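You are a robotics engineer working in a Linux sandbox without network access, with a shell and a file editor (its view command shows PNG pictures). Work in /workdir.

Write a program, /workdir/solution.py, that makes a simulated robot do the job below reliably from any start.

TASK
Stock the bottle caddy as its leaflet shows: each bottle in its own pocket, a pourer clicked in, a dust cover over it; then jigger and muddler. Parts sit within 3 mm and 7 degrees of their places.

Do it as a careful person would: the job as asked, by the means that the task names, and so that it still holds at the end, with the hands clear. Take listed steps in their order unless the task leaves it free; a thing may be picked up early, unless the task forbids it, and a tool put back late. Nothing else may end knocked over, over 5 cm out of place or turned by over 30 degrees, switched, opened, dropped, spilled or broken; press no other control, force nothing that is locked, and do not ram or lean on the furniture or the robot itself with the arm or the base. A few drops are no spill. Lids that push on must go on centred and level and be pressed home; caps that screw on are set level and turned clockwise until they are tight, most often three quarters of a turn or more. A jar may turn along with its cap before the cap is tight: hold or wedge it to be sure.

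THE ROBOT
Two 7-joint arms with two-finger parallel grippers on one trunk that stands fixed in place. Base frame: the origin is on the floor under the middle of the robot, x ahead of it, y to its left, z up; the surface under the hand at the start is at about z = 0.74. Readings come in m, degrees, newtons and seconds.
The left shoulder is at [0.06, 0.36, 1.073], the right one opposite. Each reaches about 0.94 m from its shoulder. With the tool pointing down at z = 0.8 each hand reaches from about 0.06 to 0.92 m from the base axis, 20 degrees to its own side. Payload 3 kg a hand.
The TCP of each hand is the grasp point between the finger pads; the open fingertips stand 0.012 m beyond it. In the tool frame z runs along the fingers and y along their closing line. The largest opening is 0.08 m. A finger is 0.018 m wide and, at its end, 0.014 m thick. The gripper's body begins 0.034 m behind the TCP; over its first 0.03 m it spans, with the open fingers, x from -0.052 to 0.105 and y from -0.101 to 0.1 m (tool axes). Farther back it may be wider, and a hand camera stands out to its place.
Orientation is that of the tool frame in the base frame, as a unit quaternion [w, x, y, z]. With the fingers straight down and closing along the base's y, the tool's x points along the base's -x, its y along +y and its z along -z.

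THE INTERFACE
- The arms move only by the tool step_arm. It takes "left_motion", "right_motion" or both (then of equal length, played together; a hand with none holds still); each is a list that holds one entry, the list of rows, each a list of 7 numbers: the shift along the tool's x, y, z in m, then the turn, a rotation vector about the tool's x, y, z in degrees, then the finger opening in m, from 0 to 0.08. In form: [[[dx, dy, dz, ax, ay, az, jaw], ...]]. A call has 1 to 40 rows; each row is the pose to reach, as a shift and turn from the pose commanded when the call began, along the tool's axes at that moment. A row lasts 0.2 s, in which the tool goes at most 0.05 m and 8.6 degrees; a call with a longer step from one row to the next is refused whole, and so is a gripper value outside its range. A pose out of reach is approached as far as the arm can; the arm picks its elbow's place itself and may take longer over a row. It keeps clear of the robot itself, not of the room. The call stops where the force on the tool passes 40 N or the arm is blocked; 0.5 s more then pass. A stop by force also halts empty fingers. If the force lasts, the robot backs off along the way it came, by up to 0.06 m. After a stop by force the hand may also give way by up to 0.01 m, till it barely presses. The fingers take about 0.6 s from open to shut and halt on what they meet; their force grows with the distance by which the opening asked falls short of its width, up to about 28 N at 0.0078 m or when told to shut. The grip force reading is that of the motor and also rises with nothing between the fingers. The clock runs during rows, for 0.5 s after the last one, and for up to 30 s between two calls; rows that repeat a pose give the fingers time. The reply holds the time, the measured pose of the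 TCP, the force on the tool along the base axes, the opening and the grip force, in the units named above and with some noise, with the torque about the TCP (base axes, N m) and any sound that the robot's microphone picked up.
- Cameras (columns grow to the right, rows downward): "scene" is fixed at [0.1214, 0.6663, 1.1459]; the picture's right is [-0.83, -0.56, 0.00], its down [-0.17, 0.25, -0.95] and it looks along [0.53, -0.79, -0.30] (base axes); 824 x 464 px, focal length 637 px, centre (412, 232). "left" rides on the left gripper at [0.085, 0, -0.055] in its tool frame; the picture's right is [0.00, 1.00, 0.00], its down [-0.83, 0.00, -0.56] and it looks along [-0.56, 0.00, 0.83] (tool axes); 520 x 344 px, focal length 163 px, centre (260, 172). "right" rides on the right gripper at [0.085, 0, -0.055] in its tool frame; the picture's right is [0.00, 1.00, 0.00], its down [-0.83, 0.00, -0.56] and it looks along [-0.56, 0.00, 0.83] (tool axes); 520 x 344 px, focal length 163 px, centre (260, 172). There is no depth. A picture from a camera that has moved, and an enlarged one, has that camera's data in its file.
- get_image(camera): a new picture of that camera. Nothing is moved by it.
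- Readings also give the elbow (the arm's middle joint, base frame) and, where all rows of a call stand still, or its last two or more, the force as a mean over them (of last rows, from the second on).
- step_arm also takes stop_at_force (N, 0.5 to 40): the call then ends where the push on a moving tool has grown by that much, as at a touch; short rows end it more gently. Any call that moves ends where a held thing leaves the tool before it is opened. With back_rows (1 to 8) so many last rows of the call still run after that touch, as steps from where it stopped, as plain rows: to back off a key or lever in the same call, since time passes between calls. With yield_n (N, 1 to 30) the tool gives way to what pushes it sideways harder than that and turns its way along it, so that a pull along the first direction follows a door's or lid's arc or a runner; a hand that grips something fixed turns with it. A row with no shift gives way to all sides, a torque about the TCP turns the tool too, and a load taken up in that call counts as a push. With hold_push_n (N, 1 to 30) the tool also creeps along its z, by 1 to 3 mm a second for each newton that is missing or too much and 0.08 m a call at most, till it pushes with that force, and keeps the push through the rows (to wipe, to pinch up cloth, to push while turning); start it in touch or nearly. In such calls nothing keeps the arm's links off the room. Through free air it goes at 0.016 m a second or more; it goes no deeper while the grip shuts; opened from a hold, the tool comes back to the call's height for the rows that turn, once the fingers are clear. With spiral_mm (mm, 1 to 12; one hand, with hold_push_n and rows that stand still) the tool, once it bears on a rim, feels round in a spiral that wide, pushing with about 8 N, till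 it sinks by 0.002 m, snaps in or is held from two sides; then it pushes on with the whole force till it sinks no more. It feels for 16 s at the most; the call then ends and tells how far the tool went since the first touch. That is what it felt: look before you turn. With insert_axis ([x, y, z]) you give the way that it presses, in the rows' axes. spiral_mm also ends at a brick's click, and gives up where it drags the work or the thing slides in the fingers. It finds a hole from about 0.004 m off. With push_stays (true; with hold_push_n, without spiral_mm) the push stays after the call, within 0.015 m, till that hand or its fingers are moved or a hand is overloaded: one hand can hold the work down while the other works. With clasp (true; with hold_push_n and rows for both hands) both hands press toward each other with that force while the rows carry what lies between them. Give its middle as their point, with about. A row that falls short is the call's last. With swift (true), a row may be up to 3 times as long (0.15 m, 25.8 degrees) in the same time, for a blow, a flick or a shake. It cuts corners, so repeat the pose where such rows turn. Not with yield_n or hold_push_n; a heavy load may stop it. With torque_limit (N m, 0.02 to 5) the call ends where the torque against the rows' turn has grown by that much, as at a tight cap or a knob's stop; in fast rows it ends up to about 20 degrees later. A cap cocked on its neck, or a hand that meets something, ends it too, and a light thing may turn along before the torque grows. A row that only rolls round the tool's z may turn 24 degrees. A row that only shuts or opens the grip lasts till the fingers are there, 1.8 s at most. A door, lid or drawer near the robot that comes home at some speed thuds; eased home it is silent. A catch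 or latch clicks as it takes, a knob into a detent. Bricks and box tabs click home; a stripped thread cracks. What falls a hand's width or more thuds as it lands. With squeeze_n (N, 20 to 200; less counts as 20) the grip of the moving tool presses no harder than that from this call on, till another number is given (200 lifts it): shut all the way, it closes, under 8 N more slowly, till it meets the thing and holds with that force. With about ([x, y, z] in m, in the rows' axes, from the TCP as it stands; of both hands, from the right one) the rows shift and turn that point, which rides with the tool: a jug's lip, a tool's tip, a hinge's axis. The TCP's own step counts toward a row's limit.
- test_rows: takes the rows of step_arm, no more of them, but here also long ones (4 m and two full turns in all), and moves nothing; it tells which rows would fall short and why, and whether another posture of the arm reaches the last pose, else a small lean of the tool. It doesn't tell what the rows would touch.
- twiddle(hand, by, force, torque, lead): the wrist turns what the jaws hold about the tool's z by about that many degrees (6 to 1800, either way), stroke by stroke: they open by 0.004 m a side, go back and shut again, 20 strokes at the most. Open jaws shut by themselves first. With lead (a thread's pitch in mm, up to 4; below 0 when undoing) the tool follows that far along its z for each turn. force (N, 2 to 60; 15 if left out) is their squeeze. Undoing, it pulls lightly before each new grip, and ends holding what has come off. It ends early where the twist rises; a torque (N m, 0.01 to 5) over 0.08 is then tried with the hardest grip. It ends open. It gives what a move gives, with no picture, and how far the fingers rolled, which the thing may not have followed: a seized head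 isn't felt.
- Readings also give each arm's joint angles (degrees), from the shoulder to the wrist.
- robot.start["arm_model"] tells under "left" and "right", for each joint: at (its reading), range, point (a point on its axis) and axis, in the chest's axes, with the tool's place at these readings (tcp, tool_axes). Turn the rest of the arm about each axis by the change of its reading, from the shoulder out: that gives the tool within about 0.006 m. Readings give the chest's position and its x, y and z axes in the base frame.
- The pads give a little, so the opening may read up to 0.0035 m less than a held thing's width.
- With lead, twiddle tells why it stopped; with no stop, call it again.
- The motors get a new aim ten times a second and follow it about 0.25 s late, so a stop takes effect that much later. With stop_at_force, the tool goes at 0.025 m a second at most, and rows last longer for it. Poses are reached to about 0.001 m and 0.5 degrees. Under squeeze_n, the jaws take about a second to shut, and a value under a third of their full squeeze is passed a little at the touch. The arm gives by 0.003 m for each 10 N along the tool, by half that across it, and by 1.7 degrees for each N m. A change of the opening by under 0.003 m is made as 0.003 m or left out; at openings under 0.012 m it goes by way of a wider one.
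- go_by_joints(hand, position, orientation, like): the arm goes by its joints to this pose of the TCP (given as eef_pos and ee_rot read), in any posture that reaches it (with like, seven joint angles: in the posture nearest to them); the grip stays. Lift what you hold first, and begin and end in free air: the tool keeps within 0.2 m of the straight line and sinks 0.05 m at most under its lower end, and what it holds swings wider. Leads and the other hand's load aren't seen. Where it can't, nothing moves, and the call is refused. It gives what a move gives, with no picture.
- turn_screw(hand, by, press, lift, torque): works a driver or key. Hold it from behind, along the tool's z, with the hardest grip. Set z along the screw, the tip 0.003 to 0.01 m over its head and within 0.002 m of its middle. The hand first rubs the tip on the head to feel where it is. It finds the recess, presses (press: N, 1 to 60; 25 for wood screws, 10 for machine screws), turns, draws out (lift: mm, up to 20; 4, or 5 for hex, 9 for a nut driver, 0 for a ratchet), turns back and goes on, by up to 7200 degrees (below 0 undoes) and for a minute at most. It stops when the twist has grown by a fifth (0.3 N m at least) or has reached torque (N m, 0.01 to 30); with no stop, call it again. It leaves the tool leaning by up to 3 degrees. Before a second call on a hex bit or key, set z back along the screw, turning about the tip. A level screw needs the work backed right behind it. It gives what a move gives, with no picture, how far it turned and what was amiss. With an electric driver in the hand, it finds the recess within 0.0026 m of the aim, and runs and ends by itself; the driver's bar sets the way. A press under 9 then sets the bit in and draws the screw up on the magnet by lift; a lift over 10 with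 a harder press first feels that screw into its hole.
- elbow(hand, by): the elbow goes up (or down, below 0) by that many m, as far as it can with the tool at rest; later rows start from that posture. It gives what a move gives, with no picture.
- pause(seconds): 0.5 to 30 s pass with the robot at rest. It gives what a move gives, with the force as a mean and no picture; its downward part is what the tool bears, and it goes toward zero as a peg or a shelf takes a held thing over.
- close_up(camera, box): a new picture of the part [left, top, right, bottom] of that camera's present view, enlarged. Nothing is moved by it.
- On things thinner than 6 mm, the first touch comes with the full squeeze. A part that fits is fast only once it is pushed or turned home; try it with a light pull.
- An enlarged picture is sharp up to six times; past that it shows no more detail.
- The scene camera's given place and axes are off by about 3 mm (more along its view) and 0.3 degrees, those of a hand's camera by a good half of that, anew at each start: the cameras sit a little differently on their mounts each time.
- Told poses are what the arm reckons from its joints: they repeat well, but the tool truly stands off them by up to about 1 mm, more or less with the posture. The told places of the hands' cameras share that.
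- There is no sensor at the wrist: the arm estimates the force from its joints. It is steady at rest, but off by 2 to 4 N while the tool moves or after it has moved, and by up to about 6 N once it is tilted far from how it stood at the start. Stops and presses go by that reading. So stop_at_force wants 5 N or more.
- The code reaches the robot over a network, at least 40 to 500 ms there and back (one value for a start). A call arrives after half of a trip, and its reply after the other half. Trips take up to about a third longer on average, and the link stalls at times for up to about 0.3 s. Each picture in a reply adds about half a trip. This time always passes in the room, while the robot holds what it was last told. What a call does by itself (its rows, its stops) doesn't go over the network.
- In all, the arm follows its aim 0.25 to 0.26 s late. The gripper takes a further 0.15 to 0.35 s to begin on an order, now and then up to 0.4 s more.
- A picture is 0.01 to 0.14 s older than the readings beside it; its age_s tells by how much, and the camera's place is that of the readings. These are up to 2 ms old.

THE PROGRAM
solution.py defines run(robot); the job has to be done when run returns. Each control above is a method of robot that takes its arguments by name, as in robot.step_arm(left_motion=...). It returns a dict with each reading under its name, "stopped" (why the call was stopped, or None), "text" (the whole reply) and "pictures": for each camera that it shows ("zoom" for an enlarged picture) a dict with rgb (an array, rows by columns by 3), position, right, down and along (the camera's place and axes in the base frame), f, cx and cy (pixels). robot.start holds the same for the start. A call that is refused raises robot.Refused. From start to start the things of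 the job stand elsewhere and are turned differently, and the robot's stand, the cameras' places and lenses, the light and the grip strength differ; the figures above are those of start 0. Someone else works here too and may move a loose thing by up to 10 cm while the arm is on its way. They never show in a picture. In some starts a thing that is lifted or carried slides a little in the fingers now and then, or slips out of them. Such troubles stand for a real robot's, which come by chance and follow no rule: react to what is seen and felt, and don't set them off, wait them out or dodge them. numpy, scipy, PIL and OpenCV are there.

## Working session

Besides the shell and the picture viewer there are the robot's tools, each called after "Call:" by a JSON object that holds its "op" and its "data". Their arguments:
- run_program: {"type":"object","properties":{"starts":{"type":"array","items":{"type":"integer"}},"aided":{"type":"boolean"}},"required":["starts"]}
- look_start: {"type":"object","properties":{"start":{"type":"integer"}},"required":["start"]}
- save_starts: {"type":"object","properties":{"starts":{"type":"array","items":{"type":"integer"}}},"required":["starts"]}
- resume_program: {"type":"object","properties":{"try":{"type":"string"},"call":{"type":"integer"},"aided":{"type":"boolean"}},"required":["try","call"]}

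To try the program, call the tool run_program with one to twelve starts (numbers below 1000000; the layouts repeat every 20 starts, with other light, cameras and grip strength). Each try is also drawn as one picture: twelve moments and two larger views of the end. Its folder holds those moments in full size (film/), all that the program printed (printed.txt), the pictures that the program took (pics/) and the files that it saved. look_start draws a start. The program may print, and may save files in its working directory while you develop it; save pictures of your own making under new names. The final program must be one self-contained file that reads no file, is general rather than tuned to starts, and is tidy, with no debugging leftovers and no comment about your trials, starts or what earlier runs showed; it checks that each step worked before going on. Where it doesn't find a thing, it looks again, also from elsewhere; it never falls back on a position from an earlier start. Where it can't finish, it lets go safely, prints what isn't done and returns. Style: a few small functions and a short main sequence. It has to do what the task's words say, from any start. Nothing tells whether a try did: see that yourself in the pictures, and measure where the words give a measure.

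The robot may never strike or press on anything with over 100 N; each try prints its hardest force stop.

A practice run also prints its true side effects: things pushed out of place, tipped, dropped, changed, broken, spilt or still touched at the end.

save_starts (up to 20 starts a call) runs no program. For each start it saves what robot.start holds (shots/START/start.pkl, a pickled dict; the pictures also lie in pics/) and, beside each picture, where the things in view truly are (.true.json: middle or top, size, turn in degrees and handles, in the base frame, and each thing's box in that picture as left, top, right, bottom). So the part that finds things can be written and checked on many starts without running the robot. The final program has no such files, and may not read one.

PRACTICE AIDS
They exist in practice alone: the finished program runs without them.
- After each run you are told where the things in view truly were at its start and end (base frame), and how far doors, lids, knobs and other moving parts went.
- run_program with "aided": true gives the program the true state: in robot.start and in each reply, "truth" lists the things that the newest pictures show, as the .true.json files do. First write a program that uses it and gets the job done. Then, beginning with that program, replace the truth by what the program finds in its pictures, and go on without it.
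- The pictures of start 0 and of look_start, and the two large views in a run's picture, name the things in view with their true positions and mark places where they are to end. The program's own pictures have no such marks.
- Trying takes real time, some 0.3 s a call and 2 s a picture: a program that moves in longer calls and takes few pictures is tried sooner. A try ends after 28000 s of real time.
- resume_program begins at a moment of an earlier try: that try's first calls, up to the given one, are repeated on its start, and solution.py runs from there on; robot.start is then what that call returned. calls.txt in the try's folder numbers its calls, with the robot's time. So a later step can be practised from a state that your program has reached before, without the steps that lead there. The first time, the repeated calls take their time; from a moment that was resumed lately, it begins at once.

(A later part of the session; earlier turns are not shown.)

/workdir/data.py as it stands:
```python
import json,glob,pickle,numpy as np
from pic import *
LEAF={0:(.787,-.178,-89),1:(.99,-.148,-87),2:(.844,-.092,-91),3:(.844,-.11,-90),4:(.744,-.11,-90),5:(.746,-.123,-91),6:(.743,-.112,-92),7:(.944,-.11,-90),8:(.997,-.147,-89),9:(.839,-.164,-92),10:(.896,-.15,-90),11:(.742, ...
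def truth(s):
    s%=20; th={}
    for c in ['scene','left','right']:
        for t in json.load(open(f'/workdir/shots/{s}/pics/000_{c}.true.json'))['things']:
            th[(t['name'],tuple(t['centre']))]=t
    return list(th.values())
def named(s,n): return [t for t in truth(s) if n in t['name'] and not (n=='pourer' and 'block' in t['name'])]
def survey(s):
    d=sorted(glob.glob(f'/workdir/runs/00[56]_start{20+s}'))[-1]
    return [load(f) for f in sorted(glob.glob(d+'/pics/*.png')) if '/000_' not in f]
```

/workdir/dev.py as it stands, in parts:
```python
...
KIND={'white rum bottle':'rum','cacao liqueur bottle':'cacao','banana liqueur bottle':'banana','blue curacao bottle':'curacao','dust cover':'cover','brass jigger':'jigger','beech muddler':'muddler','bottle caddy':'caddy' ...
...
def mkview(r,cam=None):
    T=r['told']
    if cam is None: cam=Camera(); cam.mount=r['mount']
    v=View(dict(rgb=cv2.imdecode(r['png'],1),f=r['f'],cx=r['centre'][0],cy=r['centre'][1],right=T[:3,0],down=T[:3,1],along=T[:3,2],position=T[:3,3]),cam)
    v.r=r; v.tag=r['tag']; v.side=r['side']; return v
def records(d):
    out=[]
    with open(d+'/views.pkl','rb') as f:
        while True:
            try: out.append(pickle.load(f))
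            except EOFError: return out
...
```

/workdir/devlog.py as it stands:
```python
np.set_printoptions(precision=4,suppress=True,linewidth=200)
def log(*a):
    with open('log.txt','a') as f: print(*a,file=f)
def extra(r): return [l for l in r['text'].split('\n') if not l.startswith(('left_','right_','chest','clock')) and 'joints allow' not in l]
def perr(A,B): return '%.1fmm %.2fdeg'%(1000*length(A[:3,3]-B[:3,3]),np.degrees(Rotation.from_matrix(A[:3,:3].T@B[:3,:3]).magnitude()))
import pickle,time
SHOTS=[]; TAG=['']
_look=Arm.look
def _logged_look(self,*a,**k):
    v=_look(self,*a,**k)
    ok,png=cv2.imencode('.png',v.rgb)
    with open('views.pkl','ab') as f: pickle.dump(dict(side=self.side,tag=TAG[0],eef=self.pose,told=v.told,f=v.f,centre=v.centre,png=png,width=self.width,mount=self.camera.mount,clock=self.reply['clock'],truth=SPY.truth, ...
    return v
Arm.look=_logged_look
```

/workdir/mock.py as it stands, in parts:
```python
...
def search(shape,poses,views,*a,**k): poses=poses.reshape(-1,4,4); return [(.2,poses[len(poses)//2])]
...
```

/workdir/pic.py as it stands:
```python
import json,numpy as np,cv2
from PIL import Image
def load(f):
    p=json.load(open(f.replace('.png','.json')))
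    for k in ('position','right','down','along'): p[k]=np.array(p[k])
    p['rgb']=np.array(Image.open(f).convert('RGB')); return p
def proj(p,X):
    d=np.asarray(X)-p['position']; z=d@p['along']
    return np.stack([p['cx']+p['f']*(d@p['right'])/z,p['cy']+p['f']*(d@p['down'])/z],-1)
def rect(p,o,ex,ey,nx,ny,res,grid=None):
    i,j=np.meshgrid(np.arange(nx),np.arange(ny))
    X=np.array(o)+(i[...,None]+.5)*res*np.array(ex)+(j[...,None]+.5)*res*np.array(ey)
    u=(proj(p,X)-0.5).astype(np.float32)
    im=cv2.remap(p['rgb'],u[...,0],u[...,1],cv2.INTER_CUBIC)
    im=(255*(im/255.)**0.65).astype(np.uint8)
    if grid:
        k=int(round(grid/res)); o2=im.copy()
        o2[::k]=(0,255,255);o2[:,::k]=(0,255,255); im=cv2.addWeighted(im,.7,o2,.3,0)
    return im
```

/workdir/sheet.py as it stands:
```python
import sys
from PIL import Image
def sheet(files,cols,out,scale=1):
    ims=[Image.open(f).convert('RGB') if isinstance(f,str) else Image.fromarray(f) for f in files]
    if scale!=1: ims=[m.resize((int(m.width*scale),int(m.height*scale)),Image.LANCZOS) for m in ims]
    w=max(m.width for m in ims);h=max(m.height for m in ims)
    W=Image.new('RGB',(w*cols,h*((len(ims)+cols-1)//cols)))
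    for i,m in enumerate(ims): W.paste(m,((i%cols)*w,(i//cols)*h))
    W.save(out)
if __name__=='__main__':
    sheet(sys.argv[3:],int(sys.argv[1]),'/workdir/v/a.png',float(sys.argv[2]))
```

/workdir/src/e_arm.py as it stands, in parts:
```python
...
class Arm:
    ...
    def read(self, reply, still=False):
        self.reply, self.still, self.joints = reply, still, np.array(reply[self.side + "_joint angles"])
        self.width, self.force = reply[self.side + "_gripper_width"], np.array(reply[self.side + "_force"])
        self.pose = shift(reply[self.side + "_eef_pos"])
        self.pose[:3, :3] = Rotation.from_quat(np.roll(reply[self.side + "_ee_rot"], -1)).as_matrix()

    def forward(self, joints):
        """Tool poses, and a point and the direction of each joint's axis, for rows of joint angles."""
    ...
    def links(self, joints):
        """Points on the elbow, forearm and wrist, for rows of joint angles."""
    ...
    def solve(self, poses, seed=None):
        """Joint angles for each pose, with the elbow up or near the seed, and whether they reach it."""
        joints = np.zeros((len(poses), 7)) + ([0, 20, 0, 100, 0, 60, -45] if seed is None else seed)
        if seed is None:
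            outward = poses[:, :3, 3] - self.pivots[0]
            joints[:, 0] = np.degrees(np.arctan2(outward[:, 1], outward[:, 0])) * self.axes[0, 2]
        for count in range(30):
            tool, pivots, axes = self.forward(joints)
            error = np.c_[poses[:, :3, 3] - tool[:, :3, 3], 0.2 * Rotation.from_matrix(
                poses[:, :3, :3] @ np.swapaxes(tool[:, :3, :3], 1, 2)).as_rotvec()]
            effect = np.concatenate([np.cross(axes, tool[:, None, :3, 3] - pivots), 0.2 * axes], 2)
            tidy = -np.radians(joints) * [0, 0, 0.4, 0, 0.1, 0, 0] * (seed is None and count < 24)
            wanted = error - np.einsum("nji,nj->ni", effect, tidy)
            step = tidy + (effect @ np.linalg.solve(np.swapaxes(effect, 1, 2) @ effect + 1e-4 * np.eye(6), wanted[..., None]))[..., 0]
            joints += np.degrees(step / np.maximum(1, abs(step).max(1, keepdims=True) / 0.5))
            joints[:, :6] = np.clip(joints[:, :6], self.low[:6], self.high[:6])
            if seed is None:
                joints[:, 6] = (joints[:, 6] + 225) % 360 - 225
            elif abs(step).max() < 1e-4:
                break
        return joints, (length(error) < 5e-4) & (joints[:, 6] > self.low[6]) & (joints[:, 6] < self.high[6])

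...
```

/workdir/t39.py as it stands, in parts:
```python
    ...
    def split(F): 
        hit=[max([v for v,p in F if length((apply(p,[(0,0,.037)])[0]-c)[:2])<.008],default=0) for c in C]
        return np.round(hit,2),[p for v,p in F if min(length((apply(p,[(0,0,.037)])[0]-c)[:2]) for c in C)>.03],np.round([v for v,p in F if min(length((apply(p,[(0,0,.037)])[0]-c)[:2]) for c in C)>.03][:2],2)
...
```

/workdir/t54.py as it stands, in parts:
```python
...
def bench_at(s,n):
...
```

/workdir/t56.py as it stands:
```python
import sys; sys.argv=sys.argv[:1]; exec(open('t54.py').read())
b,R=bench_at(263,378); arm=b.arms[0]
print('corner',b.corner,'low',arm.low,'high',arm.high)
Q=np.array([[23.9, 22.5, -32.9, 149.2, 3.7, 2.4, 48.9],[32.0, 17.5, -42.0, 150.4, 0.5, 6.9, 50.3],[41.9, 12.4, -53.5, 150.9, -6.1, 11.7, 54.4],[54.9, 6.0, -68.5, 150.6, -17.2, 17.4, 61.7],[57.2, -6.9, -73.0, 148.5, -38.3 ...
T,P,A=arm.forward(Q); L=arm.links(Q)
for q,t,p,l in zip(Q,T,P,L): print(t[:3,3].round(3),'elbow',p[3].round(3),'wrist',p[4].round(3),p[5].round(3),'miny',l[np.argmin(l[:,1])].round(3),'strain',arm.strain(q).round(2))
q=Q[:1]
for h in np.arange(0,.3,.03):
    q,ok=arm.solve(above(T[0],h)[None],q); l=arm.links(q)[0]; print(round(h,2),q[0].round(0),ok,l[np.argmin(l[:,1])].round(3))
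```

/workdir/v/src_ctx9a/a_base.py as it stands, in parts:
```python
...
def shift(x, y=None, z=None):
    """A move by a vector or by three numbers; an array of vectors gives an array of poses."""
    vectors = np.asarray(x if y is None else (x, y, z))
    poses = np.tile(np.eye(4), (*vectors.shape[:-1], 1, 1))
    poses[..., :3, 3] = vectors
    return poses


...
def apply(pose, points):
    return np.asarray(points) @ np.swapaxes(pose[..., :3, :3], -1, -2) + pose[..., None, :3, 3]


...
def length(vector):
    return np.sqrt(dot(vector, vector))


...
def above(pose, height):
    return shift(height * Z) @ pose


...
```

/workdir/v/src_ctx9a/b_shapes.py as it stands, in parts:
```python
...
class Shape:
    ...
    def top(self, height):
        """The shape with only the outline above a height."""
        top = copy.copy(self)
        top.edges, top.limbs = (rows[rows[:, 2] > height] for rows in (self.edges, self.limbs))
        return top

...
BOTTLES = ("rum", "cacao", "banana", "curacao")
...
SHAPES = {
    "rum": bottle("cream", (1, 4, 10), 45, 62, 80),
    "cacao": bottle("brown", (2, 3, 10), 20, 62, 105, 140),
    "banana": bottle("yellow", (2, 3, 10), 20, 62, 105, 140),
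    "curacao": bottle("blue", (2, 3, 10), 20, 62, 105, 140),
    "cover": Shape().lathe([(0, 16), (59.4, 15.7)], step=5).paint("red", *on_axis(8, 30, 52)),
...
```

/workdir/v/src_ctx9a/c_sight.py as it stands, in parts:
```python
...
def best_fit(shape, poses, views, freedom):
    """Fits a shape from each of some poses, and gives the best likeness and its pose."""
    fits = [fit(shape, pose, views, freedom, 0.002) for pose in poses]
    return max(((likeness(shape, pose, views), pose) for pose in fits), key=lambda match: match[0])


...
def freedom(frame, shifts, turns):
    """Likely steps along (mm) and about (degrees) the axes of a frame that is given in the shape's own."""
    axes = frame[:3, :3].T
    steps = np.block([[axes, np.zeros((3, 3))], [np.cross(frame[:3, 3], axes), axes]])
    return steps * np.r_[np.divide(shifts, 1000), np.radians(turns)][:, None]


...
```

```bash
cd /workdir; mkdir -p v/oldruns; grep -n "def last" -A3 epi.py; cp runs/036_start263/views.pkl runs/037_start263/; python3 t56.py; rm runs/037_start263/views.pkl
```

```text
lying pourer 0.02 [ 0.629 -0.437  0.762] [-0.87 -0.49  0.  ]
lying pourer 0.21 [ 0.53  -0.484  0.753] [1.   0.05 0.  ]
corner [ 0.952  -0.5501] low [-154.  -89. -154.   34. -154.  -23. -201.] high [154.  89. 154. 164. 154. 169. 111.]
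[ 0.509 -0.478  0.802] elbow [ 0.247 -0.326  1.338] wrist [ 0.395 -0.419  0.987] [ 0.395 -0.419  0.987] miny [ 0.489 -0.505  0.947] strain 0.17
[ 0.509 -0.478  0.833] elbow [ 0.22  -0.325  1.356] wrist [ 0.395 -0.422  1.018] [ 0.395 -0.422  1.018] miny [ 0.488 -0.505  0.977] strain 0.21
[ 0.509 -0.479  0.863] elbow [ 0.191 -0.332  1.371] wrist [ 0.394 -0.429  1.049] [ 0.394 -0.429  1.049] miny [ 0.489 -0.506  1.008] strain 0.23
[ 0.509 -0.479  0.893] elbow [ 0.159 -0.352  1.384] wrist [ 0.394 -0.439  1.082] [ 0.394 -0.439  1.082] miny [ 0.489 -0.506  1.038] strain 0.22
[ 0.51  -0.479  0.923] elbow [ 0.119 -0.415  1.39 ] wrist [ 0.398 -0.46   1.117] [ 0.398 -0.46   1.117] miny [ 0.103 -0.53   1.383] strain 0.14
[ 0.509 -0.479  0.933] elbow [ 0.109 -0.417  1.391] wrist [ 0.398 -0.459  1.127] [ 0.398 -0.459  1.127] miny [ 0.094 -0.533  1.383] strain 0.14
0.0 [ 24.  22. -33. 149.   4.   2.  49.] [ True] [ 0.489 -0.505  0.947]
0.03 [ 32.  18. -42. 150.   1.   7.  50.] [ True] [ 0.489 -0.505  0.977]
0.06 [ 42.  13. -54. 151.  -5.  12.  54.] [ True] [ 0.489 -0.505  1.007]
0.09 [ 55.   6. -68. 151. -17.  17.  62.] [ True] [ 0.489 -0.505  1.037]
0.12 [ 62.  -9. -78. 148. -42.  29.  78.] [ True] [ 0.101 -0.542  1.379]
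0.15 [ 55. -17. -70. 147. -47.  38.  81.] [ True] [ 0.072 -0.574  1.366]
0.18 [ 52. -23. -65. 145. -48.  44.  81.] [ True] [ 0.051 -0.591  1.357]
0.21 [ 49. -27. -60. 144. -48.  50.  80.] [ True] [ 0.037 -0.602  1.349]
0.24 [ 48. -31. -57. 142. -47.  56.  79.] [ True] [ 0.026 -0.609  1.343]
0.27 [ 47. -33. -54. 139. -45.  61.  78.] [ True] [ 0.019 -0.614  1.339]
```

```bash
cd /workdir; ls runs/037_start263/film runs/037_start263/pics | head -30; grep -n "def last\|last=" -A2 epi.py | head
```

```text
runs/037_start263/film:
00_0s.png
01_25s.png
02_48s.png
03_77s.png
04_131s.png
05_167s.png
06_214s.png
07_274s.png
08_346s.png
09_455s.png
10_565s.png
11_681s.pngls: cannot access 'runs/037_start263/pics': No such file or directory
```

View /workdir/runs/037_start263/film.png

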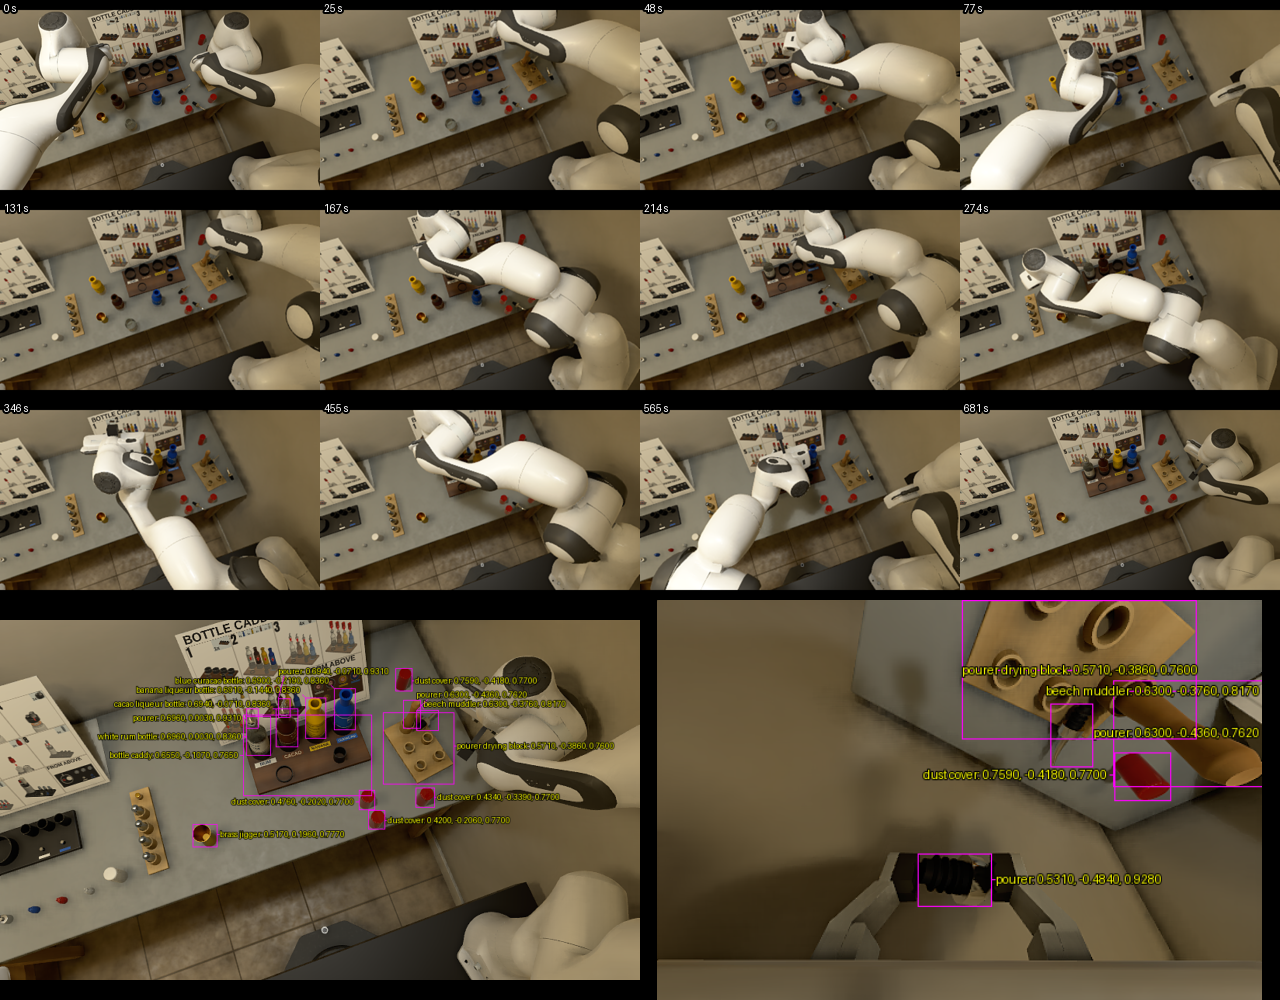

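```bash
cd /workdir; cat >> t56.py <<'EOF'
G=above(T[0],-.045); q,ok=arm.solve(G[None]); print('planned',q.round(0),ok)
for h in np.arange(0,.45,.03):
    q,ok=arm.solve(above(G,h)[None],q); l=arm.links(q)[0]; print(round(h,2),q[0].round(0),ok,l[np.argmin(l[:,1])].round(3))
q,ok=arm.solve(G[None]); q,ok=arm.solve(above(G,.105)[None],q); print('jump',q.round(0)); 
EOF
sed -i 's/^b,R=bench_at/last=lambda s:"runs\/036_start263"\nb,R=bench_at/' t56.py; grep -n "last" epi.py | head -5; python3 t56.py | tail -18
```

```text
planned [[ 15.  30. -24. 147.   4.  -4.  50.]] [ True]
0.0 [ 15.  30. -24. 147.   4.  -4.  50.] [ True] [ 0.489 -0.505  0.902]
0.03 [ 20.  25. -29. 148.   3.   0.  50.] [ True] [ 0.489 -0.505  0.932]
0.06 [ 27.  20. -37. 150.   1.   5.  50.] [ True] [ 0.489 -0.505  0.962]
0.09 [ 36.  15. -47. 151.  -3.   9.  53.] [ True] [ 0.489 -0.505  0.992]
0.12 [ 47.   9. -60. 151. -11.  14.  58.] [ True] [ 0.489 -0.505  1.022]
0.15 [ 58.  -0. -73. 150. -29.  22.  70.] [ True] [ 0.395 -0.51   1.099]
0.18 [ 60. -15. -75. 147. -47.  34.  81.] [ True] [ 0.084 -0.567  1.369]
0.21 [ 54. -21. -68. 146. -49.  42.  82.] [ True] [ 0.06  -0.588  1.359]
0.24 [ 51. -26. -63. 145. -49.  48.  81.] [ True] [ 0.043 -0.601  1.35 ]
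0.27 [ 50. -30. -59. 143. -48.  54.  80.] [ True] [ 0.031 -0.609  1.344]
0.3 [ 48. -33. -56. 141. -46.  59.  79.] [ True] [ 0.022 -0.615  1.339]
0.33 [ 48. -35. -53. 138. -45.  64.  78.] [ True] [ 0.017 -0.618  1.335]
0.36 [ 48. -36. -50. 135. -44.  68.  77.] [ True] [ 0.014 -0.62   1.334]
0.39 [ 48. -37. -48. 132. -42.  72.  75.] [ True] [ 0.013 -0.62   1.334]
0.42 [ 48. -37. -46. 128. -41.  76.  74.] [ True] [ 0.015 -0.619  1.335]
0.45 [ 48. -37. -45. 124. -39.  80.  73.] [ True] [ 0.018 -0.616  1.337]
jump [[ 40.  12. -51. 151.  -9.  12.  57.]]
```

```bash
cd /workdir; cat > t57.py <<'EOF'
import sys; sys.argv=sys.argv[:1]; exec(open('t54.py').read())
last=lambda s:"runs/036_start263"
b,R=bench_at(263,378); arm=b.arms[0]; self=arm
G=above(arm.forward(np.array([[23.9, 22.5, -32.9, 149.2, 3.7, 2.4, 48.9]]))[0],-.045); poses=G
joints = np.zeros((len(poses), 7)) + [0, 20, 0, 100, 0, 60, -45]
outward = poses[:, :3, 3] - self.pivots[0]
joints[:, 0] = np.degrees(np.arctan2(outward[:, 1], outward[:, 0])) * self.axes[0, 2]
for count in range(60):
    tool, pivots, axes = self.forward(joints)
    error = np.c_[poses[:, :3, 3] - tool[:, :3, 3], 0.2 * Rotation.from_matrix(poses[:, :3, :3] @ np.swapaxes(tool[:, :3, :3], 1, 2)).as_rotvec()]
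    effect = np.concatenate([np.cross(axes, tool[:, None, :3, 3] - pivots), 0.2 * axes], 2)
    tidy = -np.radians(joints) * [0, 0, 0.4, 0, 0.1, 0, 0]
    wanted = error - np.einsum("nji,nj->ni", effect, tidy)
    step = tidy + (effect @ np.linalg.solve(np.swapaxes(effect, 1, 2) @ effect + 1e-4 * np.eye(6), wanted[..., None]))[..., 0]
    joints += np.degrees(step / np.maximum(1, abs(step).max(1, keepdims=True) / 0.5))
    if count%4==0: print(count,joints.round(0),length(error).round(4))
print(arm.axes.round(2)); print(arm.home)
EOF
python3 t57.py
```

```text
lying pourer 0.02 [ 0.629 -0.437  0.762] [-0.87 -0.49  0.  ]
lying pourer 0.21 [ 0.53  -0.484  0.753] [1.   0.05 0.  ]
0 [[-11.  11.  -4. 128.   2.  36. -16.]] [0.4452]
4 [[ 14.  30. -25. 147.  -7.  -3.  59.]] [0.0238]
8 [[ 14.  30. -25. 147.  -4.  -4.  56.]] [0.0002]
12 [[ 15.  30. -24. 147.  -1.  -4.  54.]] [0.0002]
16 [[ 15.  30. -24. 147.   1.  -4.  52.]] [0.0002]
20 [[ 15.  30. -24. 147.   3.  -4.  51.]] [0.0002]
24 [[ 15.  30. -24. 147.   4.  -4.  50.]] [0.0002]
28 [[ 15.  30. -24. 147.   5.  -4.  49.]] [0.0002]
32 [[ 15.  30. -24. 147.   6.  -4.  48.]] [0.0002]
36 [[ 16.  30. -24. 147.   6.  -4.  48.]] [0.0002]
40 [[ 16.  30. -24. 147.   7.  -4.  48.]] [0.0002]
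44 [[ 16.  30. -24. 147.   7.  -4.  47.]] [0.0002]
48 [[ 16.  30. -24. 147.   7.  -4.  47.]] [0.0002]
52 [[ 16.  30. -24. 147.   8.  -4.  47.]] [0.0002]
56 [[ 16.  30. -24. 147.   8.  -4.  47.]] [0.0002]
[[ 0.    0.    1.  ]
 [-0.09  1.    0.  ]
 [ 0.04  0.    1.  ]
 [-0.1   1.    0.  ]
 [ 0.88  0.08 -0.46]
 [-0.1   1.    0.  ]
 [-0.    0.   -1.  ]]
[  5.33   2.47   0.11 114.8    0.    62.74   5.43]
```

```bash
cd /workdir; cat mock.py hook1.py; cat sum.py | head -40; cat ed.py
```

```text
"""python3 mock.py [layouts] : runs the whole program on a kinematic mock, perception stubbed"""
import sys,glob,os
for f in sorted(glob.glob('/workdir/src/[a-z]_*.py'))+['devlog.py','devrun.py']: exec(compile(open(f).read(),f,'exec'))
Arm.look=_look
VERBOSE=len(sys.argv)>2; LINES=[]
def log(*a):
    LINES.append(' '.join(map(str,a)))
    if VERBOSE: print(*a,flush=True)
def swinglog(a,q):
    T=a.forward(np.linspace(a.joints,q,30))[0][:,:3,3]; u=unit(T[-1]-T[0]); d=T-T[0]
    if VERBOSE: print('     swing',a.side[0],(q-a.joints).round(0),'off %.2f sink %.2f'%(length(d-np.outer(d@u,u)).max(),min(T[0,2],T[-1,2])-T[:,2].min()),T[-1].round(2))
class Mock:
    class Refused(Exception): pass
    def __init__(s,n):
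        s.start=pickle.load(open(f'/workdir/shots/{n}/start.pkl','rb')); s.state=dict(s.start); s.arms={k:Arm(s,k) for k in('left','right')}; s.snap=False
    def reply(s,text=''):
        for k,a in s.arms.items():
            s.state.update({k+'_eef_pos':a.pose[:3,3],k+'_ee_rot':np.roll(Rotation.from_matrix(a.pose[:3,:3]).as_quat(),1),k+'_joint angles':a.joints,k+'_gripper_width':a.width})
        return {**s.state,'stopped':None,'text':text}
    def go_by_joints(s,hand,position,orientation,like):
        a=s.arms[hand]; swinglog(a,np.array(like)); a.pose=shift(position); a.pose[:3,:3]=Rotation.from_quat(np.roll(orientation,-1)).as_matrix(); a.joints=np.array(like); return s.reply()
    def step_arm(s,**k):
        side='left' if 'left_motion' in k else 'right'; a=s.arms[side]; rows=np.array(k[side+'_motion'][0]); P=a.pose
        d=np.diff(np.r_[np.zeros((1,7)),rows],axis=0); assert len(rows)<=40 and length(d[:,:3]).max()<=.05 and length(d[:,3:6]).max()<=8.6
        for r in (rows[len(rows)//2],rows[-1]):
            a.pose=P@shift(r[:3])@turn(r[3:6],1); q,ok=a.solve(a.pose[None],a.joints); a.joints=q[0]
        if not ok[0] and k.get('stop_at_force',0)<30: log('SHORT',side,a.pose[:3,3].round(3),q[0].round(0))
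        a.width=rows[-1,6] or WIDTH[0]
        if k.get('stop_at_force',0)>30: return s.reply('heard: snap')
        return s.reply()
    def pause(s,seconds): return s.reply()
    def pic(s,camera):
        T=s.arms[camera].pose@s.arms[camera].lens.told
        return dict(rgb=np.random.randint(0,255,(34,52,3),np.uint8),f=16,cx=26,cy=17,right=T[:3,0],down=T[:3,1],along=T[:3,2],position=T[:3,3])
    def get_image(s,camera): return {'pictures':{camera:s.pic(camera)}}
    def close_up(s,camera,box): return {'pictures':{'zoom':s.pic(camera)}}
WIDTH=[0]; _close=close_on
def close_on(arm,pose,grip,*a): WIDTH[0]=grip.width; return _close(arm,pose,grip,*a)
def fit(shape,pose,*a,**k): return pose
def score(*a): return .2
def likeness(*a): return .2
def likeliest(shape,poses,*a): poses=poses.reshape(-1,4,4); return poses[len(poses)//2][None][:0 if len(a)>1 else 1]
def search(shape,poses,views,*a,**k): poses=poses.reshape(-1,4,4); return [(.2,poses[len(poses)//2])]
def agreement(e,shape,poses,views): return np.ones(len(poses))
def empty_hands(b):
    if b.in_doubt and b.things: raise KeyboardInterrupt
def survey(b):
    b.in_doubt=False; b.things=[Thing(k,P) for k,P in pickle.load(open(f'v/things{N}.pkl','rb'))]; b.arms[0].set_berth(max(b.corner[1]+.17,-.5))
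_see=see_spout; _work=work_spout; RNG=np.random.default_rng(1)
def see_spout(b,spout,bottle):
    _see(b,spout,bottle); spout.err=getattr(spout,'err',RNG.uniform(-180,180))
    spout.pose=shift(spout.pose[:3,3])@turn(Z,np.degrees(np.arctan2(*b.one('caddy').pose[1::-1,0]))-90-spout.err); return spout.err
_pinch=plan_pinch
def plan_pinch(b,spout,w): o=_pinch(b,spout,w); spout.err-=o[-1]; return o
if 'HOOK' in os.environ: exec(open(os.environ['HOOK']).read())
for N in eval(sys.argv[1]):
    LINES.clear(); out=''
    try: run(Mock(N))
    except KeyboardInterrupt: pass
    for l in LINES:
        w=l.split()
        if l[0]=='#': out+=(' '+w[3][:2] if w[2]=='STOCK' else ' (%s%s%s)'%(w[3][:3],w[-2],w[2][5:]))+w[-4][0].upper()+w[-3][4:-2]
        elif w[0]=='pinch': out+=',%s%.0f'%(w[1][0],float(w[2]))
        elif w[0] in('EXC','END','SHORT','trouble'): out+=' '+l[-200:]
    print(N,out,flush=True)
_next=next_move
def next_move(bench,kind,goal):
    t0=time.time()
    try: return _next(bench,kind,goal)
    except Trouble:
        pickle.dump(([(t.kind,t.pose,t.stocked) for t in bench.things],kind,goal),open(f'v/stuck{N}.pkl','wb')); raise
    finally:
        if time.time()-t0>25: print('  slow',N,kind,round(time.time()-t0))
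_risk=risk; RISKS=[]
def risk(*a): RISKS.append(_risk(*a)); return RISKS[-1]
_tr2=travel
def travel(bench,arm,pose,joints):
    if pose is not arm.berth: park(bench,bench.other(arm))
    RISKS.clear(); _tr2(bench,arm,pose,joints)
    if min(RISKS)>.6: print('  risk',N,'%.1f'%min(RISKS),arm.side,pose[:3,3].round(2))
"""sum.py N : compact digest of the logs of run N (default: last)"""
import sys,glob,re
ds=sorted(glob.glob('/workdir/runs/*_start*')); n=sys.argv[1] if len(sys.argv)>1 else ds[-1].split('/')[-1][:3]
for d in glob.glob(f'/workdir/runs/{int(n):03d}_start*'):
    out=d.split('start')[-1]+':'
    quiet=False
    for l in open(d+'/log.txt'):
        w=l.split()
        if not w: continue
        if w[0] in('closed','lower') or l[0]=='#': quiet=False
        if l[0]=='#': out+=(' '+w[3][:2] if w[2]=='STOCK' else ' (%s%s)'%(w[3][:3],w[-2]))+w[-4][0].upper()+w[-1][4:]
        elif w[0]=='inspect': out+=' ?'+w[2][:2]; quiet=True
        elif w[0]=='refuted': out+='-'
        elif w[0]=='spot' and quiet: out+='%d'%(100*float(w[1]))+('' if max(abs(float(x)) for x in (re.search(r'e\[(.*?)\]',l) or [0,'0'])[1].split())<5 else 'x')+'/'
        elif w[0]=='pinch': out+=',%s%.0f'%(w[1][0],float(w[2]))
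        elif w[0]=='!' and 'snap' in l: out+='*'
        elif w[0] in('spot','load','recaddy','spout'):
            e=re.search(r'e\[(.*?)\]',l); e=max(abs(float(x)) for x in e.group(1).split()) if e else 0
            t=re.search(r'tilt([\d.]+)/(\d+)',l); t=abs(min(float(t.group(1)),180-float(t.group(1)))-min(float(t.group(2)),180-float(t.group(2)))) if t else 0
            sl=re.search(r'slid \[(.*?)\] \[(.*?)\]',l); sl=max(abs(float(x)) for x in (sl.group(1)+' '+sl.group(2)).split()) if sl else 0
            if .06<float(w[1])<.15 or (float(w[1])>.06 and (e>2.9 or t>4.5 or sl>3.5)): out+='\n     '+' '.join(w)
        elif w[0]=='MOVED' and int(w[w.index('by')+1])<45 and (w[2]=='pourer' or int(w[w.index('by')+1])<6): pass
        elif w[0]=='!' and 'left the tool' in l: out+=' SLIP'+w[6]
        elif w[0]=='trouble' and 'left the tool' in l: pass
        elif w[0]=='lower' and float(w[1])>2.5 or w[0] in('EXC','END','trouble','MOVED','REFUSED','!','DONE','DROPPED'): out+='\n     '+' '.join(w)[:220 if w[0]!='EXC' else 600]
    print(out)
def edit(p,*pairs):
    p='/workdir/src/'+p if '/' not in p else p; s=open(p).read()
    for a,b in pairs:
        if isinstance(a,tuple): i=s.index(a[0]); a=s[i:s.index(a[1],i) if a[1] else None]
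        assert s.count(a)==1,(p,a[:60],s.count(a))
        s=s.replace(a,b)
    open(p,'w').write(s)
```

```bash
cd /workdir; grep -n "" runs/036_start263/log.txt | sed -n '147,220p' | cut -c1-200; cat runs/036_start263/printed.txt | tail -5; grep -n "" runs/036_start268/log.txt | grep -B12 -A14 "trouble" | cut -c1-200 | head -70
```

```text
147:  ! 704 step_arm stopped in row 4 (right hand): the held thing left the tool; the commanded pose is now the measured one
148:  MOVED 704 dust cover [ 0.721 -0.37   0.759] by 62 tilt 93
149:trouble 704 Trouble('the right arm was stopped on its way: stopped in row 4 (right hand): the held thing left the tool; the commanded pose is now the measured one')
150:  MOVED 705 dust cover [ 0.723 -0.372  0.756] by 4 tilt 90
151:  see caddy 0.21 [ 0.655 -0.107] MB 551
152:  see leaflet 0.28 [ 0.747 -0.109] MB 551
153:  see other leaflet 0.48 [0.749 0.606] MB 551
154:  see block 0.33 [ 0.571 -0.386] MB 551
155:    again 0.00 cover e[35.7 -46.4 13.7] tilt0.0/90
156:  inspect 752 cover [ 0.759 -0.418  0.77 ]
157:  see cover 0.1 MB 551
158:    spot 0.03 e[35.7 -54.2 13.7] tilt0.0/90
159:    spot 0.28 e[8.2 -9.5 -0.4] tilt90.0/90
160:#765 t1323 STOCK cover [ 0.476 -0.202] left cost1.1 w32 tilt0
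161:    spot 0.45 e[0.4 0.4 -0.3] tilt0.0/0
162:    closed 32.2/32
163:    load 0.38 e[0.3 0.2 0.3] tilt0.0/0 slid [-0.  -0.3 -0.5] [-0.  0. -0.]
164:    recaddy 0.24 e[0.0 0.7 0.0] tilt0.0/0
165:    spot 0.47 e[0.1 0.6 -0.1] tilt0.1/0
166:#792 t1374 STOCK cover [ 0.42  -0.206] left cost1.8 w32 tilt15
167:    spot 0.47 e[0.4 0.4 -0.3] tilt0.0/0
168:    closed 32.5/32
169:    load 0.44 e[-0.1 0.4 -0.5] tilt0.2/0 slid [ 0.2  0.  -0. ] [-0.  0.  0.]
170:    recaddy 0.25 e[-0.1 0.2 -0.0] tilt0.0/0
171:    spot 0.37 e[-0.7 0.1 0.1] tilt0.3/0
172:#819 t1425 STOCK cover [ 0.434 -0.339] right cost1.9 w32 tilt15
173:    spot 0.39 e[-0.0 0.0 -0.3] tilt0.0/0
174:    closed 32.5/32
175:    load 0.38 e[0.5 -0.3 0.6] tilt0.1/0 slid [-0.3  0.1 -0.6] [0. 0. 0.]
176:    recaddy 0.27 e[-0.3 0.0 -0.0] tilt0.0/0
177:    spot 0.48 e[-1.0 -0.6 0.4] tilt0.3/0
178:#849 t1478 STOCK cover [ 0.712 -0.358] right cost4.8 w32 tilt15
179:    spot 0.47 e[0.3 -1.1 0.5] tilt90.0/90
180:    closed 31.6/32
181:    load 0.42 e[0.1 -0.8 1.0] tilt0.2/180 slid [ 0.5 -0.4  0.5] [-0.  0. -0.]
182:    recaddy 0.00 e[-0.3 -0.0 -0.0] tilt0.0/0
183:    lower 52.5 F [-2.  1. -1.] stop
184:    load 0.37 e[0.4 0.4 0.4] tilt0.3/177 slid [-0.2  0.2 -0.1] [-0. -0.  0.]
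185:    recaddy 0.00 e[0.7 0.7 -0.0] tilt0.0/0
186:    lower 52.1 F [-4. -2.  1.] stop
187:    load 0.30 e[-0.0 -0.3 1.3] tilt6.1/174 slid [-1.3 -0.2 -0. ] [-0.   6.3  0. ]
188:    recaddy 0.00 e[0.7 0.6 -0.0] tilt0.0/0
189:    lower 52.9 F [-2.  2.  0.] stop
190:trouble 893 Trouble('no way to put down the cover')
191:trouble 894 Trouble('no way to put down the cover')
192:trouble 895 Trouble('no way to put down the cover')
193:trouble 896 Trouble('no way to put down the cover')
194:trouble 897 Trouble('no way to put down the cover')
195:trouble 898 Trouble('no way to put down the cover')
196:trouble 899 Trouble('no way to put down the cover')
197:trouble 900 Trouble('no way to put down the cover')
198:trouble 901 Trouble('no way to put down the cover')
199:trouble 902 Trouble('no way to put down the cover')
200:trouble 903 Trouble('no way to put down the cover')
201:trouble 904 Trouble('no way to put down the cover')
202:END calls 907 clock 1574.4 real 1595 MB 551
Stopped: no way to put down the cover. Not done: cover for the curacao, jigger, muddler.
Not done: bringing the hands clear.
93:#495 t922 STOCK pourer [ 0.596 -0.236] right cost2.9 w25 tilt30
94:    spot 0.31 e[0.7 0.6 -0.2] tilt90.0/90 yaw180/-91
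95:    closed 23.8/25
96:    load 0.25 e[-0.8 0.1 1.0] tilt0.2/0 yaw45/42 slid [-0.4  0.5 -0.5] [-0.  0. -0.]
97:    recaddy 0.26 e[2.6 0.3 -0.0] tilt0.0/0
98:    lower 12.3 F [-1. -0.  1.] stop
99:    load 0.25 e[-0.4 -0.4 0.5] tilt0.3/1 yaw45/42 slid [-0.1  0.  -0.1] [0. 0. 0.]
100:    recaddy 0.24 e[2.7 1.7 -0.0] tilt0.0/0
101:    lower 12.3 F [-1.  1.  0.] stop
102:    load 0.26 e[-0.1 -0.5 1.0] tilt0.2/1 yaw45/42 slid [-0.2 -0.  -0.2] [ 0. -0. -0.]
103:    recaddy 0.24 e[2.9 1.6 -0.0] tilt0.0/0
104:    lower 12.4 F [-1. -2.  2.] stop
105:trouble 536 Trouble('the pourer does not go into its place')
106:    spot 0.29 e[0.6 0.3 -0.4] tilt90.0/90 yaw-0/90
107:  see caddy 0.17 [ 0.803 -0.165] MB 545
108:  see leaflet 0.23 [ 0.899 -0.147] MB 545
109:  see other leaflet 0.43 [0.898 0.553] MB 545
110:  see block 0.32 [ 0.766 -0.403] MB 545
111:#597 t1069 STOCK pourer [ 0.596 -0.237] right cost6.0 w25 tilt15
112:    spot 0.37 e[-0.8 -0.5 0.4] tilt90.0/90 yaw-0/90
113:    closed 23.8/25
114:    load 0.27 e[-0.6 -0.8 -1.9] tilt0.3/0 yaw-0/2 slid [-0.3  0.4 -0.3] [0. 0. 0.]
115:    recaddy 0.14 e[-0.6 0.1 0.0] tilt0.0/0
116:    spout 0.30 e[-0.3 -0.1 1.9] tilt0.0/0 yaw1/0
117:    pinch right 15.0 -90.4 -79.1
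118:    closed 7.8/8
119:    spout 0.31 e[-0.3 -0.1 1.2] tilt0.0/0 yaw-81/-79
```

```bash
cd /workdir; cat > t58.py <<'EOF'
import glob,re,numpy as np
rows=[]
for d in sorted(glob.glob('runs/03[0-6]_start*')):
    try: L=open(d+'/log.txt').read().split('\n')
    except: continue
    kind=None
    for i,l in enumerate(L):
        w=l.split()
        if l[:1]=='#': kind=w[3]; head=l
        if w[:1]==['recaddy'] and kind=='pourer':
            e=lambda s:np.array(re.search(r'e\[(.*?)\]',s).group(1).split(),float)
            try: c,p=e(l),e(L[i-1])
            except: continue
            hit=L[i+1].split()[0]=='lower' and float(L[i+1].split()[1])>5
            rows.append((c[0],c[1],p[0],p[1],hit,float(w[1])))
            if hit or np.hypot(*(c-p)[:2])>2: print(d[5:],head.split()[-4:],l.split()[1],c[:2],p[:2],L[i+1].strip()[:12] if hit else '')
R=np.array(rows,float); print(len(R),R[:,4].sum(),R[:,:4].mean(0).round(2),R[:,:4].std(0).round(2),(R[:,:2]-R[:,2:4]).std(0).round(2))
EOF
python3 t58.py
```

```text
034_start171 ['right', 'cost3.0', 'w25', 'tilt30'] 0.25 [-1.4  3.6] [-1.3  0.7] 
034_start234 ['right', 'cost2.7', 'w25', 'tilt45'] 0.36 [-0.7 -1.1] [ 1.6 -1.3] 
034_start234 ['right', 'cost5.2', 'w25', 'tilt15'] 0.31 [ 0.6 -0.7] [-1.4 -0.6] 
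034_start243 ['right', 'cost2.7', 'w25', 'tilt30'] 0.26 [0.9 1.8] [ 0.2 -0.4] 
035_start246 ['right', 'cost3.3', 'w25', 'tilt30'] 0.28 [-1.5  0.7] [ 0.1 -0.6] 
035_start250 ['right', 'cost3.0', 'w25', 'tilt15'] 0.23 [2.7 0.5] [ 0.3 -0.6] 
035_start252 ['left', 'cost3.5', 'w25', 'tilt30'] 0.32 [0.7 0.3] [-1.9 -0.7] 
035_start252 ['left', 'cost4.3', 'w25', 'tilt15'] 0.38 [ 1.6 -0.3] [-1.1 -0.7] 
036_start261 ['right', 'cost6.3', 'w25', 'tilt30'] 0.27 [0.6 1. ] [-0.9 -0.7] 
036_start263 ['right', 'cost2.7', 'w25', 'tilt30'] 0.25 [0.5 1.2] [-0.7 -0.9] 
036_start265 ['right', 'cost3.2', 'w25', 'tilt45'] 0.28 [-1.2  0.6] [ 1.1 -0.1] 
036_start268 ['right', 'cost2.8', 'w25', 'tilt45'] 0.34 [ 2.  -0.5] [-0.3 -0.3] 
036_start268 ['right', 'cost2.4', 'w25', 'tilt45'] 0.30 [ 1.1 -0. ] [-1.4 -1.1] 
036_start268 ['right', 'cost2.9', 'w25', 'tilt30'] 0.26 [2.6 0.3] [-0.8  0.1] lower 12.3 F
036_start268 ['right', 'cost2.9', 'w25', 'tilt30'] 0.24 [2.7 1.7] [-0.4 -0.4] lower 12.3 F
036_start268 ['right', 'cost2.9', 'w25', 'tilt30'] 0.24 [2.9 1.6] [-0.1 -0.5] lower 12.4 F
036_start268 ['right', 'cost2.7', 'w25', 'tilt30'] 0.25 [0.5 1.4] [-1.1 -1.2] 
036_start273 ['left', 'cost3.0', 'w25', 'tilt30'] 0.29 [ 0.9 -0.2] [-1.2 -1.2] 
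75 3.0 [ 0.07  0.26 -0.36 -0.09] [1.1  0.81 0.84 0.64] [1.22 0.95]
```

```bash
cd /workdir; cat epi.py; sed -n 1,80p dev.py | grep -n "def "
```

```text
"""survey episodes with truth: python3 epi.py -> v/epi/*.pkl"""
exec(open('/workdir/dev.py').read())
import os
def pose_of(t):
    k=KIND[t['name']]; c=np.array(t['centre']); tilt=t.get('tilt',0)
    if k in('caddy','block'): return shift(c[0],c[1],TABLE)@turn(Z,t['yaw']+90)
    h={'pourer':.037}.get(k,SHAPES[k].cloud()[:,2].max()/2)
    return shift(c)@turn(Z,t['yaw'])@turn(Y,tilt)@shift(0,0,-h)
def merged(R):
    out=[]
    for r in R[::-1]:
        for t in r['truth']:
            if t['name'] in KIND and t['name']!='caddy leaflet' and not any(o['name']==t['name'] and length(np.subtract(o['centre'],t['centre']))<.02 for o in out): out.append(t)
    return out
def episode(f):
    s,R,T=pickle.load(open(f,'rb')); b=Bench(FakeRobot(s))
    b.things=[Thing(k,P) for k,P in pickle.load(open(f'v/things{s%20}.pkl','rb')) if k in('table','leaflet','other leaflet')]
    for t in T:
        k=KIND[t['name']]; b.things.append(Thing('spout' if k=='pourer' and t['centre'][2]>.85 else k,pose_of(t)))
    mounts={r['side']:r['mount'] for r in R}
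    V=[mkview({**r,'mount':mounts[r['side']]}) for r in R]
    for v in V: v.camera.cast=v.r['cast']
    return s,b,V,T
if __name__=='__main__':
    os.makedirs('v/epi',exist_ok=True)
    for d in sorted(glob.glob('runs/02[1238]_start*')+glob.glob('runs/029_start*')):
        if not os.path.exists(d+'/views.pkl'): continue
        R=records(d); s=int(d.split('start')[-1]); k=0
        cast={}; cy=pickle.load(open(f'v/things{s%20}.pkl','rb')); cy=dict(cy)['caddy'][:2,3]
        for r in R[:2]:
            v=mkview(r); v.balance(grid(cy[0]+np.arange(-.22,.1,.01),cy[1]+np.arange(-.35,.45,.01))); cast[r['side']]=v.camera.cast
        for r in R: r['cast']=cast[r['side']]
        for tag,g in itertools.groupby(enumerate(R),lambda r:r[1]['tag']):
            g=list(g)
            if tag in('table','other leaflet') and len(g)>12 and g[0][1].get('truth'):
                later={r['side']:r['mount'] for r in R}
                G=[{**r,'mount':later.get(r['side'],r['mount'])} for _,r in g]; T=merged(G)
                P=[t for t in T if t['name']=='pourer' and .745<t['centre'][2]<.85]
                if P and k<3: pickle.dump((s,G,T),open(f'v/epi/{s}_{k}.pkl','wb')); print(s,k,len(G),[t['tilt'] for t in P],end='; ')
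                k+=1
7:def overlay(view,items,scale=1,crop=None,gamma=.7):
24:def true_things(s):
35:def views_of(s):
39:def load_views(d,cams=None,own=False):
51:def lying_at(x,y,z,yaw): return shift(x,y,z)@turn(Z,yaw)@turn(Y,90)
53:    def __init__(self,s): self.start=pickle.load(open(f'/workdir/shots/{s%20}/start.pkl','rb'))
54:def load_run(d):
66:def mkview(r,cam=None):
71:def records(d):
77:def last(s): return sorted(glob.glob(f'/workdir/runs/*_start{s}'))[-1]
78:def tile(ims,cols,w=400,name='a'):
```

```bash
cd /workdir; sed -n 66,77p dev.py; cat > t59.py <<'EOF'
__name__='x'; exec(open('epi.py').read())
out=[]
for d in sorted(glob.glob('runs/029_start*')+glob.glob('runs/03[456]_start*')):
    R=records(d); L=open(d+'/log.txt').read()
    for a,r in zip(R,R[1:]):
        if r['tag']=='load' and r['load'] and r['load'][0]=='pourer' and r['n']==a['n']+1:
            P=r['eef']@r['load'][1]
            B=[t for t in r['truth'] if KIND.get(t['name']) in BOTTLES and length(np.subtract(t['centre'],P[:3,3])[:2])<.012]
            C=[t for t in r['truth'] if t['name']=='pourer' and length(np.subtract(t['centre'],P[:3,3]))<.06]
            if not B or not C: continue
            k=KIND[B[0]['name']]; c=np.array(B[0]['centre']); v=mkview(r)
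            start=shift(P[0,3],P[1,3],.756)   # the hover pose is over the believed bottle
            pe=(apply(P,[.037*Z])[0]-C[0]['centre'])[:2]
            row=[*pe,*(start[:2,3]-c[:2])]
            for h in (.09,.12,.14):
                val,Q=best_fit(SHAPES[k].top(h),[start],[v],freedom(np.eye(4),(1.5,1.5,0),(0,0,0)))
                row+=[*(Q[:2,3]-c[:2]),val/1000]
            out.append(row); print(d[5:],r['n'],k,r['side'],'f%.0f'%v.f,np.round(np.array(row)*1000,2).round(1)[[0,1,2,3,7,8]],'%.2f'%(row[9]*1000))
O=np.array(out)*1000; np.save('v/mouth.npy',O)
print(len(O)); 
for i in (2,4,7,10): e=O[:,i:i+2]-O[:,:2]; print(i,O[:,i:i+2].std(0).round(2),'rel',e.mean(0).round(2),e.std(0).round(2),np.percentile(length(e),[50,90,100]).round(1))
EOF
python3 t59.py > o1.txt; tail -5 o1.txt; head -30 o1.txt
```

```text
def mkview(r,cam=None):
    T=r['told']
    if cam is None: cam=Camera(); cam.mount=r['mount']
    v=View(dict(rgb=cv2.imdecode(r['png'],1),f=r['f'],cx=r['centre'][0],cy=r['centre'][1],right=T[:3,0],down=T[:3,1],along=T[:3,2],position=T[:3,3]),cam)
    v.r=r; v.tag=r['tag']; v.side=r['side']; return v
def records(d):
    out=[]
    with open(d+'/views.pkl','rb') as f:
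        while True:
            try: out.append(pickle.load(f))
            except EOFError: return out
def last(s): return sorted(glob.glob(f'/workdir/runs/*_start{s}'))[-1]
106
2 [1.2  1.15] rel [0.25 0.18] [1.42 1.29] [1.3 3.1 7.9]
4 [0.97 1.02] rel [0.3  0.38] [1.19 1.13] [1.1 2.6 7.6]
7 [0.97 1.03] rel [0.29 0.36] [1.19 1.14] [1.1 2.6 7.4]
10 [1.   1.06] rel [0.3  0.35] [1.21 1.17] [1.2 2.6 7.5]
029_start181 247 rum right f163 [-0.9 -0.1  1.   0.8  0.9  0.3] 0.13
029_start181 324 cacao right f163 [-1.5  0.2 -0.5 -0.7  0.5  1. ] 0.40
029_start181 467 cacao right f163 [-1.   0.7 -0.  -0.2 -0.  -0.1] 0.34
029_start181 603 cacao right f163 [-0.9  1.3  0.   0.3  0.2  2.4] 0.42
029_start181 743 banana right f163 [-1.3 -0.2  0.7  2.8  0.8  1.7] 0.35
029_start181 751 banana right f163 [-1.3  0.6  0.5  1.6  0.2  1.8] 0.39
029_start181 953 banana right f206 [-0.8  1.2 -0.8  0.3  0.7  1.9] 0.36
029_start186 276 rum left f305 [ 0.5  1.6 -0.6  0.8 -1.1  0.7] 0.21
029_start186 373 cacao right f217 [-0.5  0.1 -0.5 -0.1 -1.2  1.4] 0.36
029_start186 572 banana left f163 [-0.5 -0.1 -1.5 -0.  -2.8  0.4] 0.33
029_start186 671 curacao right f163 [-0.4  0.8 -0.2  0.8 -0.4  0.8] 0.38
029_start191 231 rum left f300 [-0.7  1.4 -0.6  0.5 -0.1  0.9] 0.28
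029_start191 239 rum left f297 [-0.6  1.1 -0.5 -1.1 -0.8  0.4] 0.31
029_start191 247 rum left f296 [ 0.2  1.4 -3.  -5.8 -2.4 -5.5] 0.13
029_start191 340 rum left f297 [-0.8 -0.4 -1.7  0.5 -1.   0.6] 0.28
029_start191 455 cacao left f257 [ 0.   1.2 -0.9 -0.9  0.7  0.7] 0.08
029_start191 575 banana left f232 [1.  0.9 1.  0.8 1.2 0.7] 0.19
029_start191 678 curacao right f217 [0.8 1.2 0.9 0.1 0.6 0.6] 0.36
029_start191 686 curacao right f217 [1.3 1.7 0.9 1.4 0.3 0.7] 0.38
029_start191 822 curacao left f164 [1.4 0.1 0.5 0.2 0.8 0. ] 0.33
029_start192 240 rum right f297 [-1.1 -0.2  1.  -0.  -0.4 -0.4] 0.13
029_start192 344 cacao left f262 [ 0.6  0.2 -0.4  1.2  0.1  1.2] 0.15
029_start192 444 banana left f163 [0.7 0.1 0.7 1.2 0.3 0.2] 0.33
029_start192 547 curacao right f163 [-0.1 -0.1  0.8 -0.3  0.2 -0.2] 0.33
029_start193 219 rum right f184 [-0.   0.4  1.   0.5  1.3  1. ] 0.22
029_start193 289 cacao right f264 [-1.2  0.3  2.8  0.4  0.4  0.2] 0.29
029_start193 406 banana left f247 [-1.3  0.7  1.6 -0.1 -0.6 -0.1] 0.28
029_start193 507 curacao left f291 [-0.6  0.2  2.4  1.2  2.1  1.6] 0.04
029_start195 429 rum right f349 [-0.8  0.9  1.2 -0.1 -0.4  0.2] 0.14
029_start195 539 cacao right f223 [-0.6  1.4 -1.4  1.3 -1.4  1.5] 0.39
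```

```bash
cd /workdir; grep -E "start268|start250|start171" o1.txt; python3 - <<'EOF'
import numpy as np
O=np.load('/workdir/v/mouth.npy'); g=O[:,9]>.2; print(g.mean())
for i in (2,4,7):
    e=(O[:,i:i+2]-O[:,:2])[g]; print(i,O[g,i:i+2].std(0).round(2),e.std(0).round(2),np.percentile(np.hypot(*e.T),[50,90,97,100]).round(1),np.percentile(np.hypot(*O[g,i:i+2].T),[50,90,97,100]).round(1))
EOF
```

```text
034_start171 232 rum left f310 [ 1.   1.4 -1.9  1.4 -0.8  0.5] 0.23
034_start171 430 cacao right f269 [-1.6  0.6  0.3  0.5 -1.5 -0.2] 0.21
034_start171 534 banana right f189 [-1.3  0.7 -2.3  0.9 -2.8  2.7] 0.35
034_start171 722 curacao left f176 [-1.2  0.1 -0.2  1.   0.1  0.7] 0.33
035_start250 206 rum right f163 [ 0.6 -0.2  0.7 -1.   0.6  0.2] 0.15
035_start250 281 cacao left f163 [ 0.   0.2 -0.   0.4  0.8  0.5] 0.36
035_start250 399 banana left f253 [-0.4  0.5 -0.4  0.4 -0.1  0.5] 0.21
035_start250 518 curacao right f163 [ 0.2 -0.6 -0.8  1.4  0.7  0.1] 0.24
036_start268 250 rum right f176 [-0.3 -0.3 -2.5  2.8 -2.5  2.7] 0.01
036_start268 405 cacao right f165 [-1.4 -1.1  1.7 -0.2  1.7  1.5] 0.33
036_start268 515 banana right f163 [-0.8  0.1  1.2  0.2  1.4  1.9] 0.33
036_start268 523 banana right f163 [-0.4 -0.4  3.6  0.8  1.5  2. ] 0.33
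036_start268 531 banana right f163 [-0.1 -0.5  3.7  2.4  2.2  2.9] 0.37
036_start268 621 banana right f238 [-0.6 -0.8 -1.8 -0.9 -0.2 -0.4] 0.21
036_start268 782 curacao right f225 [-1.1 -1.2 -2.  -1.1 -1.5 -1.4] 0.26
0.7735849056603774
2 [1.16 0.96] [1.4 1. ] [1.3 2.8 4.1 5.1] [1.2 2.3 3.3 4.4]
4 [0.92 0.82] [1.21 0.87] [1.3 2.6 3.3 4.1] [1.  2.1 2.6 3.8]
7 [0.92 0.83] [1.21 0.85] [1.3 2.5 3.3 4.1] [0.9 2.1 2.7 3.9]
```

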